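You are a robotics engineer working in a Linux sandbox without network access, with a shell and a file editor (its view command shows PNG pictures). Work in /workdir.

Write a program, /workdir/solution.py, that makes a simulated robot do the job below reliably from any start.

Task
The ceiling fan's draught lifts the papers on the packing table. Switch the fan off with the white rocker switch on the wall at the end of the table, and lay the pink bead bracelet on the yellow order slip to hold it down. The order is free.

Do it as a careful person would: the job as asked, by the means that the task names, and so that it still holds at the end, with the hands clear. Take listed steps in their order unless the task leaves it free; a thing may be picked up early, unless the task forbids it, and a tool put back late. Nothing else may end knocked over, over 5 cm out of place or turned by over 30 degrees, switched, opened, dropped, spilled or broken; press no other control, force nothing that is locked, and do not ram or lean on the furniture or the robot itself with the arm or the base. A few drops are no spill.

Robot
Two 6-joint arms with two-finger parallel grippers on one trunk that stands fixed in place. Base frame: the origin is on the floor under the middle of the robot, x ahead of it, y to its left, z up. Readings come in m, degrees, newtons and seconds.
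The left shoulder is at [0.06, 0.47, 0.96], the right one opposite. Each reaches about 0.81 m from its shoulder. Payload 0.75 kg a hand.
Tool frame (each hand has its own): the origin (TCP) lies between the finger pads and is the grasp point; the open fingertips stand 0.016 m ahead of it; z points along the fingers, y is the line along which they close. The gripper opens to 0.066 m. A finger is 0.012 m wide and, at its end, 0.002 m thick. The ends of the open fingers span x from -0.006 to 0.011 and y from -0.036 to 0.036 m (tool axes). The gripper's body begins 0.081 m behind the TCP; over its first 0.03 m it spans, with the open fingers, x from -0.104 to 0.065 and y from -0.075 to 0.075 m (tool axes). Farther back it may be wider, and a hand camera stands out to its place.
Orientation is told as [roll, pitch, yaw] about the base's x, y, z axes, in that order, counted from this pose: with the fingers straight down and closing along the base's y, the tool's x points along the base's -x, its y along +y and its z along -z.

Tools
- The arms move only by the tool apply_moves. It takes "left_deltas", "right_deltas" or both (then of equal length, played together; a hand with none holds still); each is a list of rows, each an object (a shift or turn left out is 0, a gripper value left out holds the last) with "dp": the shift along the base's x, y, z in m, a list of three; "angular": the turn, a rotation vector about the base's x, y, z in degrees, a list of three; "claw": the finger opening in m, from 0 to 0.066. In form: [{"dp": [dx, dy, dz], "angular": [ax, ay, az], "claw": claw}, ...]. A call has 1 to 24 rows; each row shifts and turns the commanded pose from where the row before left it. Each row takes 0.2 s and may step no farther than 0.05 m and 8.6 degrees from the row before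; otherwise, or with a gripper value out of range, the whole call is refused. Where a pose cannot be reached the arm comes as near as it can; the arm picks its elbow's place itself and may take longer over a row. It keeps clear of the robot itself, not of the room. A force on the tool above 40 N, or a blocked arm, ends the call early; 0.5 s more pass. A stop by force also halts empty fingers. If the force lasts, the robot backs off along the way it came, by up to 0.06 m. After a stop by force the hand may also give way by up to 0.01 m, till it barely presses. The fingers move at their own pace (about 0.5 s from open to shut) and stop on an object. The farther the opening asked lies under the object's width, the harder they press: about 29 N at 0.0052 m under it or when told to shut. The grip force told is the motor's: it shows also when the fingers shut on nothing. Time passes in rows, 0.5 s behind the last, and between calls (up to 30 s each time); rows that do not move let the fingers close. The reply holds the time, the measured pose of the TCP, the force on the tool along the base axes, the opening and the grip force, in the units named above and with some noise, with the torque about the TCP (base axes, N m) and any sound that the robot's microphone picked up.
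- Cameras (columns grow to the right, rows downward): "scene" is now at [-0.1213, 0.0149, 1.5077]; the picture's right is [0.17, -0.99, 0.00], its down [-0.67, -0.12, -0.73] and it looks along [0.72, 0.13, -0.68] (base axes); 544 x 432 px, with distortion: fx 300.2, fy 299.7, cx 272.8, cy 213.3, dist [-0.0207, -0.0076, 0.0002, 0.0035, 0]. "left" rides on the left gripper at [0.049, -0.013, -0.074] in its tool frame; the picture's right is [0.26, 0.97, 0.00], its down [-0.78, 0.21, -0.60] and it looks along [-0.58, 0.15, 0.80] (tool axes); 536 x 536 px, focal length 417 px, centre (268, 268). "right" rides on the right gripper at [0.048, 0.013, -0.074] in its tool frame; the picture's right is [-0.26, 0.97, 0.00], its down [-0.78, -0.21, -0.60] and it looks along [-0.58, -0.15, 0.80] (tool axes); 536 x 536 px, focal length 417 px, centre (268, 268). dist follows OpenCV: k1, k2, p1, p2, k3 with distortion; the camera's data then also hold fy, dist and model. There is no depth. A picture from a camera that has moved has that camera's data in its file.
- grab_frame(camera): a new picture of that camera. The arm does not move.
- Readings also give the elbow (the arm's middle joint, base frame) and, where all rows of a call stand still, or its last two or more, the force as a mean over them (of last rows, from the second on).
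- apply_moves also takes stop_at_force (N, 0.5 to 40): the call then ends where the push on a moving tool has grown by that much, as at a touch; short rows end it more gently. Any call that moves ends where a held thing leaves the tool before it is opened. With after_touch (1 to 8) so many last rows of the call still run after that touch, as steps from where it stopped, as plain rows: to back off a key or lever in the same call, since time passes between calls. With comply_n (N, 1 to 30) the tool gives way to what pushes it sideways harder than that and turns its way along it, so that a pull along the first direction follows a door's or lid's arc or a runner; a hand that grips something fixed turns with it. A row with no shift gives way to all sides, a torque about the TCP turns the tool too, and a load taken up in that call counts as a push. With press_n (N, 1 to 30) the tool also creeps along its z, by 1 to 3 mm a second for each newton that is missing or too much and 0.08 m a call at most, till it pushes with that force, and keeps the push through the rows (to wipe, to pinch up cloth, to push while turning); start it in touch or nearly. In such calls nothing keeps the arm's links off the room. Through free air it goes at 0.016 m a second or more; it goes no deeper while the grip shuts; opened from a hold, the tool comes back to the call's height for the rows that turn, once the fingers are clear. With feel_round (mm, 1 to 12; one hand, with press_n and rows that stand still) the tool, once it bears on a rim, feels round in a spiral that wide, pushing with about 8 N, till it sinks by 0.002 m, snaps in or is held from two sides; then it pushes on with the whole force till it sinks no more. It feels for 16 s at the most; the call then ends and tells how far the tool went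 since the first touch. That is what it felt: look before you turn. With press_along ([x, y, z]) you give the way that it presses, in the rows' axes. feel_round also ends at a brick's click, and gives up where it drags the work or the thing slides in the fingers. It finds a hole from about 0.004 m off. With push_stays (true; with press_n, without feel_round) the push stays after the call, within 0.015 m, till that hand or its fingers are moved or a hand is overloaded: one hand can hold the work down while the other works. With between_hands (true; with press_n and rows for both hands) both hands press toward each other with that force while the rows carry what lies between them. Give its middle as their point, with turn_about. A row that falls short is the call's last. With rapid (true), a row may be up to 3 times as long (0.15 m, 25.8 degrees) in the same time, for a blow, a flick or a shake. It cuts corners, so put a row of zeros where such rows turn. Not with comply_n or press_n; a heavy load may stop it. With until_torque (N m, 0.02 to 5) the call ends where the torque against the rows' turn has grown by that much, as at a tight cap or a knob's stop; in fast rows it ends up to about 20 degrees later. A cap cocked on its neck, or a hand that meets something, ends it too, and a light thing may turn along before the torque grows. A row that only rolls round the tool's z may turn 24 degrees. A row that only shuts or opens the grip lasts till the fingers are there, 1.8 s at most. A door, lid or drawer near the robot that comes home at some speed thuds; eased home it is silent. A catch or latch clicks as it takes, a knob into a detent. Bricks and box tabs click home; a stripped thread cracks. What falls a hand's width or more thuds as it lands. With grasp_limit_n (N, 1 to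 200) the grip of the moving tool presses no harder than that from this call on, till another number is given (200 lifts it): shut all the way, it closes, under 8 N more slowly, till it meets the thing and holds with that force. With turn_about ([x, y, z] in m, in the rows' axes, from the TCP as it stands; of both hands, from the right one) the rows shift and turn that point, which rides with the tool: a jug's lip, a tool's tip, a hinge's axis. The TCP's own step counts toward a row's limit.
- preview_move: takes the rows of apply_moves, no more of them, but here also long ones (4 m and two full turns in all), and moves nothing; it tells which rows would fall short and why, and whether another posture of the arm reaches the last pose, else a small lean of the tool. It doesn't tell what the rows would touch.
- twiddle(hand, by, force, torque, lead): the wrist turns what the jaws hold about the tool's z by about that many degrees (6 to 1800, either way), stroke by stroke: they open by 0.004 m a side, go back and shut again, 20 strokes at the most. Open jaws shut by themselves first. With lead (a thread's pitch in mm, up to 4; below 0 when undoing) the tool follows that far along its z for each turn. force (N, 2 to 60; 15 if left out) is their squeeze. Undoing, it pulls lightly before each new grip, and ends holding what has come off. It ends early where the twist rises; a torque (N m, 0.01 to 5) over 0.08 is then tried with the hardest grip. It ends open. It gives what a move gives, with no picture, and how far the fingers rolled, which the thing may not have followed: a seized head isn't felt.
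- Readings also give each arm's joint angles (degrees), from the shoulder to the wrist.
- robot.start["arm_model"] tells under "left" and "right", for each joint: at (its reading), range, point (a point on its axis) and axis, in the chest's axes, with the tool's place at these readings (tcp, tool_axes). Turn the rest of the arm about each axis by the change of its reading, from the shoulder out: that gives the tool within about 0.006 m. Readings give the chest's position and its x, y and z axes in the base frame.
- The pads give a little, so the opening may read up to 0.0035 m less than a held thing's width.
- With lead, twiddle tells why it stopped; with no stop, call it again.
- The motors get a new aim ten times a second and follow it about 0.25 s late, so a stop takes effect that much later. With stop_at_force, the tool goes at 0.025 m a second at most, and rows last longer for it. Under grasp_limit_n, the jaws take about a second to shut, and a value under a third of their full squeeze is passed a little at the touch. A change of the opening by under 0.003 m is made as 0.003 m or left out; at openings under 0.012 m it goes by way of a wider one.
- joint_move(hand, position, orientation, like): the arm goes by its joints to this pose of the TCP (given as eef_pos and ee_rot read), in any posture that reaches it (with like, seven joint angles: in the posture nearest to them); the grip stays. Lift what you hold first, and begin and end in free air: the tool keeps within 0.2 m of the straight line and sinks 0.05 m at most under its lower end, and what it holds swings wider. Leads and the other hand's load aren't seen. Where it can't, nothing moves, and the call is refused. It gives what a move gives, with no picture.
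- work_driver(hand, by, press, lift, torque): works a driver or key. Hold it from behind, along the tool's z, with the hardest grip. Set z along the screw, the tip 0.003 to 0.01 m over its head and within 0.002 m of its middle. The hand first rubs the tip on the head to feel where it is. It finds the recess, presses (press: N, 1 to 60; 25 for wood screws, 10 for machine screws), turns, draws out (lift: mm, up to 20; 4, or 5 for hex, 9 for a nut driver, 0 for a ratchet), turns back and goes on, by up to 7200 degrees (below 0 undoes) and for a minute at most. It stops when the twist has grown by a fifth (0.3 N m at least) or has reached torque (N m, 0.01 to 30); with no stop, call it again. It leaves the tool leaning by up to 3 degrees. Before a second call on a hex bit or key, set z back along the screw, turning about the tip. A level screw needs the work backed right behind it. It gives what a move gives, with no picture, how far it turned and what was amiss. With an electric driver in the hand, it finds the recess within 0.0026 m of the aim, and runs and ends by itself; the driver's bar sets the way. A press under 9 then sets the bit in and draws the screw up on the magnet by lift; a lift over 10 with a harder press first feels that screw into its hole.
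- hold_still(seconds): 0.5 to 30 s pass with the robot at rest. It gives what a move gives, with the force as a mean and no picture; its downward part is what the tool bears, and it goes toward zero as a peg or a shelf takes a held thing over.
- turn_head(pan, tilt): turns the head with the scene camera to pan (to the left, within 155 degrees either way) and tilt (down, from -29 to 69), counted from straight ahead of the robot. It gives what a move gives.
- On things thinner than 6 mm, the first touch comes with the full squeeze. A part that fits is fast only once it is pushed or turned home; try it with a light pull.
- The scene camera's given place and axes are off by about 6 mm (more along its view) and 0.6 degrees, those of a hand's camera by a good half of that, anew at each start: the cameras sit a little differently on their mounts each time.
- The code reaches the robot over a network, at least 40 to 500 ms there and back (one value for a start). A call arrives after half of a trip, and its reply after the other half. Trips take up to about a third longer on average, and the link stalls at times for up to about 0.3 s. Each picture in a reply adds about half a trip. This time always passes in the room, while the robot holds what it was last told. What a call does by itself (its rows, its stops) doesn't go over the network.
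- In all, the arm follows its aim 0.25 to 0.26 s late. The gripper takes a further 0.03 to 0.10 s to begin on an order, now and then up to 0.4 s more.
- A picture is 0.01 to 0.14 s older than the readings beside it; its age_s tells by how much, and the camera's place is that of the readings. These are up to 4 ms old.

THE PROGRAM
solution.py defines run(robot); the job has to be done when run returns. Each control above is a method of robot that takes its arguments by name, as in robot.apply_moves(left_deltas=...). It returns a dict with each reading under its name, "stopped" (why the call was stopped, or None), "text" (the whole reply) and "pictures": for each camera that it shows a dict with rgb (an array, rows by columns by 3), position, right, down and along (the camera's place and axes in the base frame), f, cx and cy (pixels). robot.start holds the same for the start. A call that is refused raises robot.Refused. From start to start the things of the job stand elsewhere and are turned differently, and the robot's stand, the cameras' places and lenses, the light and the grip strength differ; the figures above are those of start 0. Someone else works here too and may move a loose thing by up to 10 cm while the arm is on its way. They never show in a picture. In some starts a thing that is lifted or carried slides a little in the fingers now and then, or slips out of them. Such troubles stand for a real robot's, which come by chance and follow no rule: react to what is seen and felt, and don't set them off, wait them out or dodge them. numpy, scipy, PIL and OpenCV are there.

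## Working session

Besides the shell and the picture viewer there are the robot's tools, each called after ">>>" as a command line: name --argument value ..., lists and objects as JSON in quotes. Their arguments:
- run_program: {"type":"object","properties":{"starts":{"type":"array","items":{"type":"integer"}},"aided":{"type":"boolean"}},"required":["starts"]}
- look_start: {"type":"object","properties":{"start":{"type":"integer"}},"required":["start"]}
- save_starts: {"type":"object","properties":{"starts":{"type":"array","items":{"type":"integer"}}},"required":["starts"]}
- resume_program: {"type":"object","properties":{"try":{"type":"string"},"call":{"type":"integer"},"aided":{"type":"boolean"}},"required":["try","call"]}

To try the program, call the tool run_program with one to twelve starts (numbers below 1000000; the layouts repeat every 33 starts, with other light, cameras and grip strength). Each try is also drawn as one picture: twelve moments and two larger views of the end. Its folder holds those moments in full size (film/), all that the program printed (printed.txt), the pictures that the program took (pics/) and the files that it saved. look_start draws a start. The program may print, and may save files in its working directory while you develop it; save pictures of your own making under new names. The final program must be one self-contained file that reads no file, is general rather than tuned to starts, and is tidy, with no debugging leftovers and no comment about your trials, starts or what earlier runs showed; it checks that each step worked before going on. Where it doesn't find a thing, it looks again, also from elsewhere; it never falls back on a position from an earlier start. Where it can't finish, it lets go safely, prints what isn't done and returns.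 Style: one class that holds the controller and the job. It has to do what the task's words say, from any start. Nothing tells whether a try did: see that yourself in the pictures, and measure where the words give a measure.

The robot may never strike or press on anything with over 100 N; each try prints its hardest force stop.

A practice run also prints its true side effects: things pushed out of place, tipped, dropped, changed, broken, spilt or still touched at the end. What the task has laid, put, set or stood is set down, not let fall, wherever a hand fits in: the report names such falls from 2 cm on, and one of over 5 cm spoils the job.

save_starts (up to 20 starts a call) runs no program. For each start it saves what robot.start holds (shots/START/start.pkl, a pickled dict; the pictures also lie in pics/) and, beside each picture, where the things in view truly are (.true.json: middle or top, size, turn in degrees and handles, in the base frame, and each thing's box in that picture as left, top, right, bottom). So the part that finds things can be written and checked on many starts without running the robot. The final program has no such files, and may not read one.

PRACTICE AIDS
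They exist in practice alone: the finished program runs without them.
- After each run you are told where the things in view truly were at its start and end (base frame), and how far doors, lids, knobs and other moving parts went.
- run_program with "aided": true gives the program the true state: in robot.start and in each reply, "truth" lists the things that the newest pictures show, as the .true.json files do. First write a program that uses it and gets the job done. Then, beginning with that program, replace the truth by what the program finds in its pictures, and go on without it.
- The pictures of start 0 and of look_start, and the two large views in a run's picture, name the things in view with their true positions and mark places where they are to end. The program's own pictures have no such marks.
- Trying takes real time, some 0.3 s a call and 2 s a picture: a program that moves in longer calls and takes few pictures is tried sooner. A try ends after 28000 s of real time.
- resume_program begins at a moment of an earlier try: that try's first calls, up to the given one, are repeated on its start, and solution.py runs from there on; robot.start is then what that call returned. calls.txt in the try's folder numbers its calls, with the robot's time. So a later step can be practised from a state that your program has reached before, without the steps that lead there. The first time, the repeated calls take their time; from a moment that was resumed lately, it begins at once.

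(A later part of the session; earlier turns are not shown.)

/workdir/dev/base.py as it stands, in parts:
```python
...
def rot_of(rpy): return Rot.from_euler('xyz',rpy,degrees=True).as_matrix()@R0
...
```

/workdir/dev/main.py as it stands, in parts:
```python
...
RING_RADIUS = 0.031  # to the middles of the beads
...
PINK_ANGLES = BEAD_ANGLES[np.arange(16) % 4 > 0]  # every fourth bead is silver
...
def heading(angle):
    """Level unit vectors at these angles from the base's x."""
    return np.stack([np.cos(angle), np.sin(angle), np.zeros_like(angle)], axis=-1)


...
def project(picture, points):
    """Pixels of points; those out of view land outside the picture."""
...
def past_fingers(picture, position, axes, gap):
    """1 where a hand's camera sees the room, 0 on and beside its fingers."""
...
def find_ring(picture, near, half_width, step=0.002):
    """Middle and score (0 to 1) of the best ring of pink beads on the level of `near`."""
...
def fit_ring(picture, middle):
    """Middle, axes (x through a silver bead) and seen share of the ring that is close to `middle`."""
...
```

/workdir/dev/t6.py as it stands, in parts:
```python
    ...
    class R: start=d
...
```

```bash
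    def rows_to(self, hand, tip, attitude, step):
        """Rows that take the fingertips straight to `tip`, each joint led by the lag that it will have."""
        chain, start, start_attitude = self.chain[hand], self.goal[hand], self.attitude[hand]
        count = 1 + int(max(np.linalg.norm(tip - start) / step, np.linalg.norm(attitude - start_attitude) / 0.12))
        rows = []
        for share in np.arange(1, count + 1) / count:
            axes = tool_axes(start_attitude + share * (attitude - start_attitude))
            joints = arm_joints(chain, start + share * (tip - start) - axes @ TIP, axes, self.joints[hand])
            change, self.joints[hand] = joints - self.joints[hand], joints
            self.rising[hand] = np.where(np.abs(change) > 0.001, change > 0, self.rising[hand])
            position, axes, _ = arm_pose(chain, joints - np.choose(self.rising[hand], self.lag[hand]))
            rows.append(self.row_toward(hand, position, axes))
        self.goal[hand], self.attitude[hand] = tip, attitude
        return rows + [self.row_toward(hand, position, axes)]

    def learn_lag(self, hand, was_rising):
        """Correct the lags by what the joints missed: after a reversal only for the new direction."""
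        miss = arm_joints(self.chain[hand], *self.pose(hand), self.joints[hand]) - self.joints[hand]
        for way in (0, 1):
            affected = (self.rising[hand] == way) | (self.rising[hand] == was_rising)
            self.lag[hand][way] += 0.7 * miss * affected
        self.lag[hand] = np.clip(self.lag[hand], JOINT_LAG - 0.06, JOINT_LAG + 0.06)

    def restart_from_reading(self, hand):
        """After a stop the robot takes the measured pose as its command."""
        position, axes = self.command[hand] = self.pose(hand)
        yaw = self.attitude[hand][0] + wrapped(bearing(axes[:, 1]) - np.pi / 2 - self.attitude[hand][0])
        self.attitude[hand] = np.array([yaw, np.arctan2(axes[2, 0], -axes[2, 2])])
        self.goal[hand] = self.tip(hand)
        self.joints[hand] = arm_joints(self.chain[hand], position, axes, np.radians(self.reading[f"{hand}_joint angles"]))

    def move(self, hand, tip, attitude=None, claw=None, step=0.03, wait=0, touching=False):
        """Take the fingertips straight to `tip`, then rest for `wait` rows. False if the move was stopped."""
        was_rising = self.rising[hand]
        attitude = self.attitude[hand] if attitude is None else np.array(attitude, float)
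        rows = self.rows_to(hand, tip, attitude, step) + [{}] * wait
        if claw is not None:
            rows[0]["claw"] = claw
        for first in range(0, len(rows), 24):
            self.note(self.robot.apply_moves(**{f"{hand}_deltas": rows[first:first + 24]}))
            if self.reading["stopped"]:
                self.restart_from_reading(hand)
                return False
        if not touching:
            self.learn_lag(hand, was_rising)
        return True

    def shift(self, hand, offset, **options):
        return self.move(hand, self.goal[hand] + offset, **options)

    def wrist_reach(self, hand, tip, attitude):
        return np.linalg.norm(tip - WRIST_TO_TIP * tool_axes(attitude)[:, 2] - self.shoulder[hand])

    def go_home(self, hand):
        for _ in range(3):
            if self.move(hand, self.home[hand], (0, 0), OPEN):
                break

    # ------------------------------------------------------------ looking

    def look_around(self, pan, tilt):
        """A picture of the head's camera at this pan and tilt (degrees)."""
        if np.abs(np.subtract(self.reading["head pan, tilt"], (pan, tilt))).max() > 2:
            self.note(self.robot.turn_head(pan=float(pan), tilt=float(tilt)))
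        picture = dict(self.robot.grab_frame(camera="scene")["pictures"]["scene"])
        picture["seen"] = np.ones(picture["rgb"].shape[:2], np.float32)
        return picture

    def look(self, hand, calibrate=False):
        """A picture of the hand's camera, with the camera's place corrected and the fingers masked."""
        picture = dict(self.robot.grab_frame(camera=hand)["pictures"][hand])
        if calibrate:
            self.calibrate(hand, picture)
        position, axes = self.pose(hand)
        picture["position"] = picture["position"] + axes @ self.camera_shift[hand]
        picture["seen"] = past_fingers(picture, position, axes, self.gap(hand))
        return picture

    def calibrate(self, hand, picture):
        """Find where the camera really sits from how it sees the wide open fingertips."""
        position, axes = self.pose(hand)
        corners = position + TIP_CORNERS @ axes.T
        sight = rays(picture, tip_corners(picture, project(picture, corners)))
        across = np.eye(3) - sight[:, :, None] * sight[:, None, :]
        misses = (across @ (corners - picture["position"])[:, :, None]).ravel()
        shift = np.linalg.pinv(across.reshape(6, 3)) @ misses
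        misfit = np.linalg.norm(across.reshape(6, 3) @ shift - misses)
        if np.linalg.norm(shift) < 0.018 and misfit < 0.002:
            self.camera_shift[hand] = shift @ axes

    # ------------------------------------------------------------ the fan

    def search_switch(self):
        """The switch's middle and its wall's axes as the head sees them, or None."""
        for pan, tilt in ((28, 24), (10, 32), (45, 15), (20, 10), (-25, 24)):
            picture = self.look_around(pan, tilt)
            angles = room_bearing(picture) + np.radians([-180, -90, 0, 90])
            found = [(*find_switch(picture, wall_axes(angle), np.geomspace(0.55, 1.2, 16), True), wall_axes(angle))
                     for angle in angles if np.cos(angle - np.radians(pan)) > 0.45]
            middle, score, wall = max(found, key=lambda one: one[1])
            if score > 0.44:
                return middle, wall
        return None

    def search_fan(self, wall):
        """Turn the head to the fan. Gives the head's angles, the picture and the fan's box in it, or None."""
        for from_wall in (-110, -90, -140, 110, 180):
            pan = np.degrees(wrapped(bearing(wall[:, 1]) + np.radians(from_wall)))
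            view = np.clip(pan, -150, 150), -14
            picture = self.look_around(*view)
            box = find_fan(picture)
            if box:
                return view, picture, box
        return None

    def press_attitude(self, switch, wall):
        """Level fingers, turned from the wall's normal toward the arm's own line as far as the reach needs."""
        normal = bearing(wall[:, 1])
        side = np.sign(wrapped(bearing(switch - self.shoulder["left"]) - normal))
        for slant in np.radians(np.arange(12, 36)):
            attitude = normal + side * slant, -np.pi / 2
            if self.wrist_reach("left", switch, attitude) < PRESS_REACH:
                return attitude
        return None

    def inspect_switch(self, switch, wall, attitude):
        """The rocker's middle and axes as the open left hand sees them from a safe distance, or None."""
        line = tool_axes(attitude) @ self.camera_line["left"]
        for distance in (0.15, 0.2, 0.12):
            if not self.move("left", switch - distance * line, attitude, OPEN, wait=1):
                continue
            picture = self.look("left", calibrate=True)
            to_wall = (switch - picture["position"]) @ wall[:, 1]
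            middle, _ = find_switch(picture, wall, to_wall * np.geomspace(0.8, 1.25, 10), False)
            middle, axes, share = fit_switch(picture, middle, wall, 0.1)
            if share > 0.55 and np.linalg.norm(middle - switch) < 0.08:
                return middle, axes
        return None

    def press_rocker(self, rocker, axes, inward):
        """Close in on the rocker with shut fingers, push until it clicks or resists, and draw back."""
        for distance in (0.05, 0.018):
            if not self.move("left", rocker - distance * inward, claw=SHUT, step=0.02):
                break
            middle, seen_axes, share = fit_switch(self.look("left"), rocker, axes, 1.0)
            if share > 0.2 and np.linalg.norm(middle - rocker) < 0.015:
                rocker, axes = middle, seen_axes
        else:
            clicks, free_force = self.clicks, np.array(self.reading["left_ft_force"])
            for depth in np.arange(-0.002, 0.021, 0.002):
                moved = self.move("left", rocker + depth * inward, step=0.006, touching=True)
                push = (free_force - self.reading["left_ft_force"]) @ inward
                if not moved or self.clicks > clicks or push > 25:
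                    break
        self.move("left", rocker - 0.05 * inward, step=0.015)

    def switch_fan_off(self):
        """Every click toggles the fan together with its lamp, so the lamp shows whether it is off."""
        found = self.search_switch()
        attitude = found and self.press_attitude(*found)
        if not attitude:
            return False
        switch, wall = found
        fan = self.search_fan(wall)
        off = False
        for _ in range(5):
            rocker = self.inspect_switch(switch, wall, attitude)
            if not rocker:
                break
            self.press_rocker(*rocker, wall[:, 1])
            off = self.clicks % 2 == 1
            if fan:
                view, lit, box = fan
                off = dimming(lit, self.look_around(*view), box) > 0.1 or (off and self.clicks > 1)
            if off:
                break
        self.shift("left", -0.1 * tool_axes(attitude)[:, 2])
        self.go_home("left")
        return off

    # ------------------------------------------------------------ the bracelet

    def survey_table(self):
        """The middles of the ring and the slip and the clutter around them as the head sees them, or None."""
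        middle = np.array([0.55, -0.1, TABLE_HEIGHT])
        for view in ((-8, 46), (12, 50), (-30, 50), (-8, 32)):
            picture = self.look_around(*view)
            ring, ring_score = find_ring(picture, middle + BEAD_RADIUS * UP, 0.42)
            slip, slip_angle, slip_share = find_slip(picture, middle, 0.45, 0.003)
            if ring_score > 0.42 and slip_share > 0.35:
                return ring, slip, find_clutter(picture, ring, slip, slip_angle)
            self.go_home("right")
        return None

    def table_attitude(self, hand, ring, twist, side, lean):
        """Fingertips and attitude for holding the ring at its left (side 1) or right (side -1).

        `twist` is the tool's yaw from the arm's own bearing. Close to half a turn it puts the camera
        on top of the leaning hand, from where it looks straight down at the table.
        """
        tip = ring
        for _ in range(3):
            yaw = bearing(tip - self.shoulder[hand]) + twist
            tip = ring + RING_RADIUS * heading(yaw + side * np.pi / 2)
        return tip, np.array([yaw, lean])

    def plan_grip(self, hand, ring, goal, clutter):
        """Twist, side and lean with which the hand reaches both places and has room, or None."""
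        def cost(grip):
            tip, (yaw, lean) = self.table_attitude(hand, ring, *grip)
            fingers = np.array([tip + out * unit(tip - ring) + back * heading(yaw)
                                for out in (-0.018, 0.018, 0.032) for back in (0.0, 0.015)])
            return lean + ramp(clearance(fingers, clutter), 0.035, 0.0).sum()

        grips = []
        for twist in np.radians([158, 140, 122, 104, -158, -140, -122, -104]):
            for side in (1, -1):
                ends = (ring, twist), (goal, self.laying_twist(twist))
                leans = [lean for lean in np.radians(np.arange(12, 33, 2))
                         if all(self.wrist_reach(hand, *self.table_attitude(hand, *end, side, lean)) < TABLE_REACH
                                for end in ends)]
                grips += [(twist, side, lean) for lean in leans[:1]]
        return min(grips, key=cost, default=None)

    @staticmethod
    def laying_twist(twist):
        return np.copysign(np.radians(158), twist)

    @staticmethod
    def measure_ring(picture, near, half_width):
        """The ring's middle and axes in a hand's picture, or None."""
        middle, score = find_ring(picture, near, half_width)
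        if score < 0.15:
            return None
        middle, axes, share = fit_ring(picture, middle)
        return (middle, axes) if share > 0.25 and abs(middle[2] - near[2]) < 0.035 else None

    def pick_up(self, hand, ring, grip):
        """Close in on one bead, looking again at each height, and grip it. Gives the ring's middle, or None."""
        side, lean = grip[1:]
        _, attitude = self.table_attitude(hand, ring, *grip)
        line = tool_axes(attitude) @ self.camera_line[hand]
        lookout = ring + 0.08 * line / line[2]
        if not (self.move(hand, lookout + 0.06 * UP, attitude, OPEN) and self.move(hand, lookout)):
            return None
        for height, leeway in ((0.035, 0.12), (0.016, 0.015), (-0.002, 0.006)):
            found = self.measure_ring(self.look(hand), ring, 0.12)
            if not found or np.linalg.norm((found[0] - ring)[:2]) > leeway:
                return None
            ring, axes = found
            spokes = heading(BEAD_ANGLES) @ axes.T
            askew = wrapped(bearing(spokes) - side * np.pi / 2 - attitude[0])
            nearest = np.abs(askew).argmin()
            attitude = attitude + [askew[nearest], 0]
            overlap = (BEAD_RADIUS - TIP_WIDTH / 2 * np.sin(lean)) / np.cos(lean)  # with the fingers on the table
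            tip = ring + RING_RADIUS * spokes[nearest] + overlap * tool_axes(attitude)[:, 2]
            if not self.move(hand, tip + height * UP, attitude, ASTRIDE, step=0.012, touching=height < 0):
                return None
        self.shift(hand, 0, claw=SHUT, wait=3, touching=True)
        return ring if self.holds_bead(hand) else None

    def carry(self, hand, ring, grip, route, slip):
        """Carry the ring low along the route and centre it over the slip. False if it was lost on the way."""
        twist, side, lean = grip
        table, height = ring[2] - BEAD_RADIUS, self.tip(hand)[2] + 0.025
        held = (ring - self.tip(hand)) @ self.pose(hand)[1]

        def bring_over(place):
            _, attitude = self.table_attitude(hand, place, self.laying_twist(twist), side, lean)
            tip = np.append((place - tool_axes(attitude) @ held)[:2], height)
            return self.move(hand, tip, attitude, step=0.02) and self.holds_bead(hand)

        if not (self.move(hand, np.append(self.tip(hand)[:2], height), step=0.01) and self.holds_bead(hand)):
            return False
        if not all(bring_over(place) for place in [*(ring + route), slip]):
            return False
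        for _ in range(4):
            picture = self.look(hand)
            over = self.tip(hand) + self.pose(hand)[1] @ held
            found = self.measure_ring(picture, over, 0.03)
            if found:
                over = found[0]
                held = (over - self.tip(hand)) @ self.pose(hand)[1]
            slip, _, share = find_slip(picture, np.append(slip[:2], table), 0.2, 0.002)
            if share < 0.03 or np.linalg.norm((slip - over)[:2]) < 0.004:
                break
            if not bring_over(slip):
                return False
        return True

    def set_down(self, hand, height):
        """Lower the held ring till the table, at about this height of the fingertips, stops it."""
        above = np.append(self.goal[hand][:2], height + 0.01)
        moving = self.move(hand, above, step=0.008)
        for _ in range(10):
            if not moving or self.tip(hand)[2] - self.goal[hand][2] > 0.003:
                break
            moving = self.shift(hand, -0.003 * UP, touching=True)
        self.move(hand, np.append(self.goal[hand][:2], self.tip(hand)[2]), touching=True)

    def let_go(self, hand):
        """Open round the bead, rise straight up and swing aside so that the head sees the table."""
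        self.shift(hand, 0, claw=max(ASTRIDE, min(self.gap(hand), OPEN)), wait=2, touching=True)
        self.move(hand, np.append(self.goal[hand][:2], TABLE_HEIGHT + 0.14), step=0.015)
        shoulder = self.shoulder[hand]
        swing = [bearing(self.goal[hand] - shoulder), 0]
        self.move(hand, np.append(shoulder[:2] + [0.5, 0], TABLE_HEIGHT + 0.2), self.attitude[hand] - swing, OPEN)

    def lay_bracelet(self):
        self.look("right", calibrate=True)
        for tries_left in range(8, -1, -1):
            found = self.survey_table()
            if not found:
                return False
            ring, slip, clutter = found
            if np.linalg.norm((ring - slip)[:2]) < 0.013:
                return True
            grip = self.plan_grip("right", ring, slip, clutter)
            if not grip or not tries_left:
                return False
            route = plan_route(ring, slip, clutter)
            gripped = self.pick_up("right", ring, grip)
            if gripped is not None:
                height = self.tip("right")[2]
                self.carry("right", gripped, grip, route, slip + limited(gripped - ring, 0.025))
                if self.holds_bead("right"):
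                    self.set_down("right", height)
            self.let_go("right")

    def run(self):
        fan_off = self.switch_fan_off()
        laid = self.lay_bracelet()
        self.go_home("right")
        print("The fan is off." if fan_off else "Not done: the fan is not switched off.")
        print("The bracelet lies on the slip." if laid else "Not done: the bracelet is not on the slip.")


def run(robot):
    Job(robot).run()
E
cat > dev/spy.py <<'E'


# ---- development logging
import pickle as _pk
np.set_printoptions(suppress=True, linewidth=200)
def _f(v):
    if isinstance(v, np.ndarray) and v.shape == (3,): return str((v * 1000).round(1))
    if isinstance(v, np.ndarray) and v.shape == (3, 3): return 'up' + str(np.degrees(v[:2, 2]).round(1)) + 'yaw%.0f' % np.degrees(bearing(v[:, 0]))
    if isinstance(v, np.ndarray) and v.size > 9: return f'<{v.shape}>'
    if isinstance(v, (tuple, list)): return '(' + ' '.join(map(_f, v)) + ')'
    if isinstance(v, (float, np.floating)): return '%.3f' % v
    if isinstance(v, dict): return '{}'
    return str(v)
def _wrap(fn, name):
    def g(*a, **k):
        r = fn(*a, **k); print(name.upper(), _f(r)); return r
    return g
for _n in ('find_ring', 'fit_ring', 'find_slip', 'find_switch', 'fit_switch', 'find_fan', 'dimming', 'plan_route'): globals()[_n] = _wrap(globals()[_n], _n)
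for _n in ('plan_grip', 'pick_up', 'carry', 'set_down'): setattr(Job, _n, _wrap(getattr(Job, _n), _n))
class Spy:
    def __init__(s, robot):
        s.r = robot; s.start = robot.start; s.Refused = robot.Refused; s.T = {}; s.log = []; s.last = robot.start; s.tr(robot.start); s.fmax = 0
    def tr(s, rep):
        for x in rep.get('truth') or []: s.T[x['name']] = x
    def __getattr__(s, name):
        def f(**kw):
            rep = getattr(s.r, name)(**kw); s.tr(rep)
            if name == 'grab_frame':
                c = kw['camera']; s.log.append((c, rep['pictures'][c], {k: v for k, v in s.last.items() if k not in ('pictures', 'text', 'arm_model')}, dict(s.T), dict(s.job.camera_shift)))
                print('   pic', len(s.log) - 1, c)
            elif name == 'apply_moves':
                s.last = l = rep
                h = 'left' if 'left_deltas' in kw else 'right'
                known = ('t:', 'left_', 'right_', 'chest', 'head pan', 'left joints allow', 'right joints allow', 'stops so far')
                ex = ['!!' + x[:130] for x in l['text'].split('\n') if not x.startswith(known)]
                j = s.job; j.reading = rep; B = s.T.get('bead bracelet', {}); F = np.linalg.norm(l[h + '_ft_force']); s.fmax = max(s.fmax, F)
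                print('  ', h[0], l['t'], _f(j.tip(h)), 'err', _f(j.tip(h) - j.goal[h]), 'F%.0f' % F, 'g', l[h + '_finger_gap'], l[h + '_grip_force'],
                      (B.get('centre'), B.get('tilt'), B.get('yaw')) if h == 'right' and B else s.T.get('fan wall switch', {}).get('now', ''), *ex)
            return rep
        return f
def run(robot):
    import io, contextlib
    spy = Spy(robot); j = spy.job = Job(spy); buf = io.StringIO()
    try:
        with contextlib.redirect_stdout(buf): j.run()
    finally:
        _pk.dump(spy.log, open('log.pkl', 'wb')); t = buf.getvalue(); open('trace.txt', 'w').write(t)
        L = t.splitlines()
        print('Fmax %.0f' % spy.fmax, 'picks', t.count('PICK_UP'), '|', *[x[x.index('!!'):][:75] for x in L if '!!' in x], *[x for x in L if x.startswith('DIMM')], *L[-2:])
E
cat > dev/t6.py <<'E'
import sys,os,pickle,json,time; sys.path.insert(0,'dev')
from main import *
np.set_printoptions(precision=2,suppress=True,linewidth=200)
o=[];ims=[]
for s in sorted(map(int,os.listdir('shots'))):
    d=pickle.load(open(f'shots/{s}/start.pkl','rb'));p=d['pictures']['scene'];p['seen']=np.ones(p['rgb'].shape[:2],np.float32)
    T={x['name']:x for x in json.load(open(f'shots/{s}/pics/000_scene.true.json'))['things']}
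    t=time.process_time()
    c,sc=find_ring(p,np.array([.55,-.1,.756]),.42);sl,a,sh=find_slip(p,np.array([.55,-.1,.75]),.45,.003)
    cl=find_clutter(p,c,sl,a);rt=plan_route(c,sl,cl)
    class R: start=d
    j=Job(R);g=j.plan_grip('right',c,sl,cl);t=time.process_time()-t
    j.calibrate('right',d['pictures']['right'])
    if s in(0,2,13,14,16,18,12,6):
        im=p['rgb'].copy()
        for q in project(p,cl).astype(int):
            if 0<=q[0]<544 and 0<=q[1]<432: im[q[1],q[0]]=im[q[1],q[0]]//2+[0,0,127]
        u=project(p,(c+sl)/2).astype(int);im=cv2.resize(im[u[1]-60:u[1]+60,u[0]-65:u[0]+65],None,fx=3,fy=3)
        P=lambda x:((project(p,np.array(x))-u+[65,60])*3).astype(np.int32)
        cv2.polylines(im,[P([c,*(c+rt),sl])],False,(0,255,0));cv2.circle(im,tuple(map(int,P(j.table_attitude('right',c,*g)[0]))),4,(0,255,255),-1);ims.append(im)
    for n in('bead bracelet','order slip'):
        x0,y0,x1,y1=T[n]['box'];p['seen'][y0-2:y1+3,x0-2:x1+3]=0
    o.append([s,*(c-T['bead bracelet']['centre'])[:2]*1000,*(sl-T['order slip']['centre']-c+T['bead bracelet']['centre'])[:2]*1000,sc,find_ring(p,np.array([.55,-.1,.756]),.42)[1],sh,find_slip(p,np.array([.55,-.1,.75]),.45,.003)[2],np.degrees(a),np.degrees(g[2]),t,np.linalg.norm(j.camera_shift['right'])*1000])
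o=np.array(o);print(o.mean(0),o.std(0),o.min(0),o.max(0),sep='\n')
cv2.imwrite('dev/m.png',np.vstack([np.hstack(ims[:4]),np.hstack(ims[4:])])[:,:,::-1])
E
python3 dev/t6.py
```

```text
[ 0.28018176  0.1736197  -1.        ]Traceback (most recent call last):
  File "/workdir/dev/t6.py", line 23, in <module>
    o.append([s,*(c-T['bead bracelet']['centre'])[:2]*1000,*(sl-T['order slip']['centre']-c+T['bead bracelet']['centre'])[:2]*1000,sc,find_ring(p,np.array([.55,-.1,.756]),.42)[1],sh,find_slip(p,np.array([.55,-.1,.75]),.45,.003)[2],np.degrees(a),np.degrees(g[2]),t,np.linalg.norm(j.camera_shift['right'])*1000])
                                                                                                                                                                                                                                                                ~^^^
TypeError: 'NoneType' object is not subscriptable
```

View /workdir/dev/m.png

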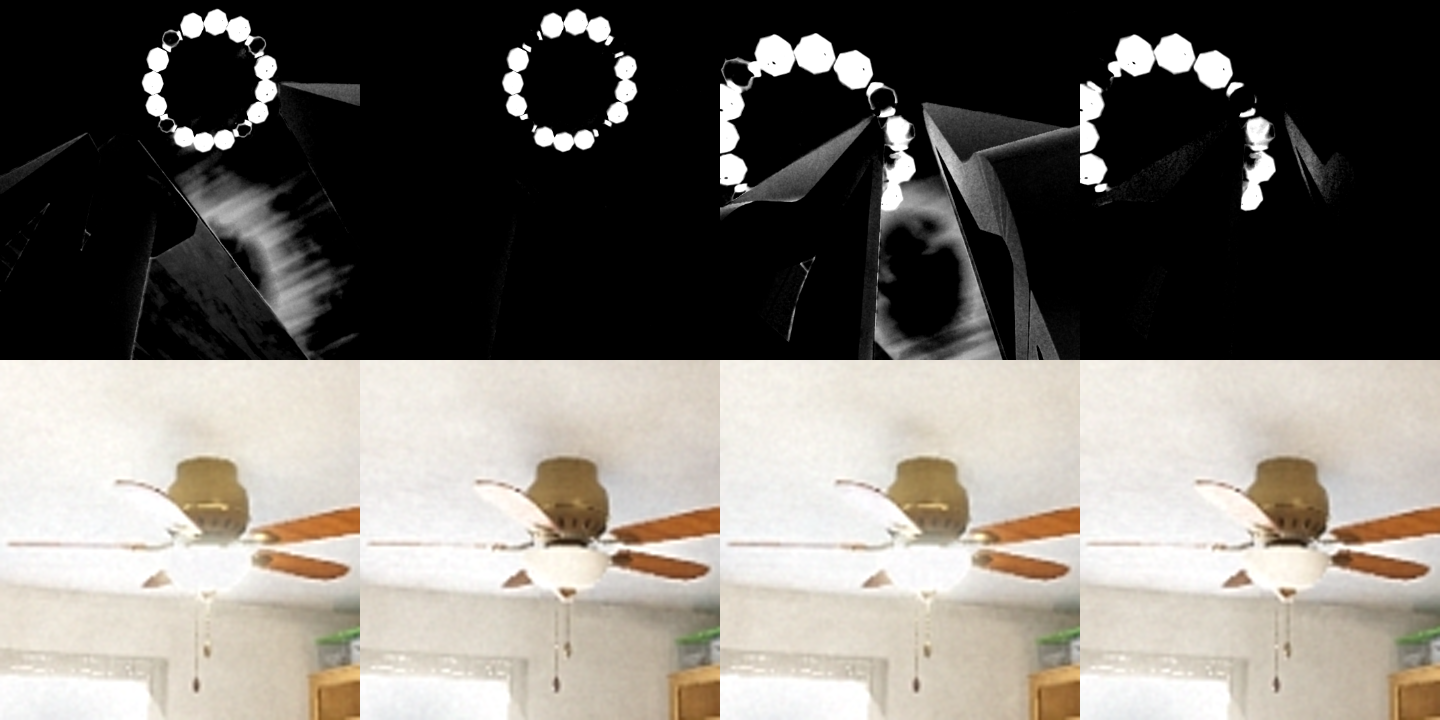

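```bash
cd /workdir && sed -i "s/^    j.calibrate/    if g is None: print('nogrip',s,c,sl,T['order slip']['centre'],sc,sh);g=(2.7,1,.6)\n    j.calibrate/" dev/t6.py && python3 dev/t6.py && cat > dev/t7.py <<'E'
import sys,os,pickle,json,time; sys.path.insert(0,'dev')
from main import *
from base import rot_of
L=pickle.load(open('runs/006_start1/log.pkl','rb'));ims=[]
for i in(7,9,10,13,14):
    c,p,rd,T=L[i];p=dict(p);R=rot_of(rd['right_ee_rot']);p['position']=p['position']+R@[-.0043,-.003,.0002]
    p['seen']=past_fingers(p,np.array(rd['right_eef_pos']),R,rd['right_finger_gap'])
    tr=np.array(T['bead bracelet']['centre']);m,sc=find_ring(p,tr,.1);m,ax,sh=fit_ring(p,m);print(i,sc,sh,(m-tr).round(4),np.degrees(ax[:2,2]).round(1))
    im=p['rgb'].copy();im[p['seen']<1,2]+=80
    for b in m+RING_RADIUS*heading(PINK_ANGLES)@ax.T:
        cv2.circle(im,tuple(map(int,project(p,b))),int(417*.006/((b-p['position'])@p['along'])),(0,255,0))
    ims.append(cv2.resize(im,(312,312)))
a=cv2.imread('dev/m.png');cv2.imwrite('dev/m.png',np.vstack([a,np.hstack(ims)[:,:,::-1]]))
E
python3 dev/t7.py
```

```text
nogrip 47 [ 0.94 -0.49  0.76] [ 0.66 -0.24  0.75] [0.654, -0.237, 0.75] 0.22592826 0.9333615961516007
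[ 42.5    9.3   -5.73  -5.95   5.63   0.51   0.26   0.92   0.02 135.43  16.91   0.58   4.87]
[27.55 59.89 45.09 59.7  44.5   0.13  0.03  0.02  0.04  0.9   5.79  0.03  2.26]
[   0.    -16.   -348.   -464.     -6.      0.23    0.19    0.86   -0.01  134.     12.      0.52    1.59]
[ 85.   465.    14.     9.   347.     0.86   0.33   0.97   0.26 136.    34.38   0.71  12.95]
7 0.8226299 0.9107142857142857 [-0.0037  0.0024 -0.0009] [ 1.7 -0.8]
9 0.6712033 0.6904761904761905 [-0.002   0.0016  0.0002] [ 2.8 -2.8]
10 0.6547973 0.6130952380952381 [-0.0014  0.0009  0.0006] [ 2.6 -2.6]
13 0.5673239 0.34523809523809523 [-0.0004  0.0011  0.0018] [ 7.6 -0.7]
14 0.32643104 0.3630952380952381 [-0.0022  0.0034 -0.0038] [ -5.1 -14.2]
```

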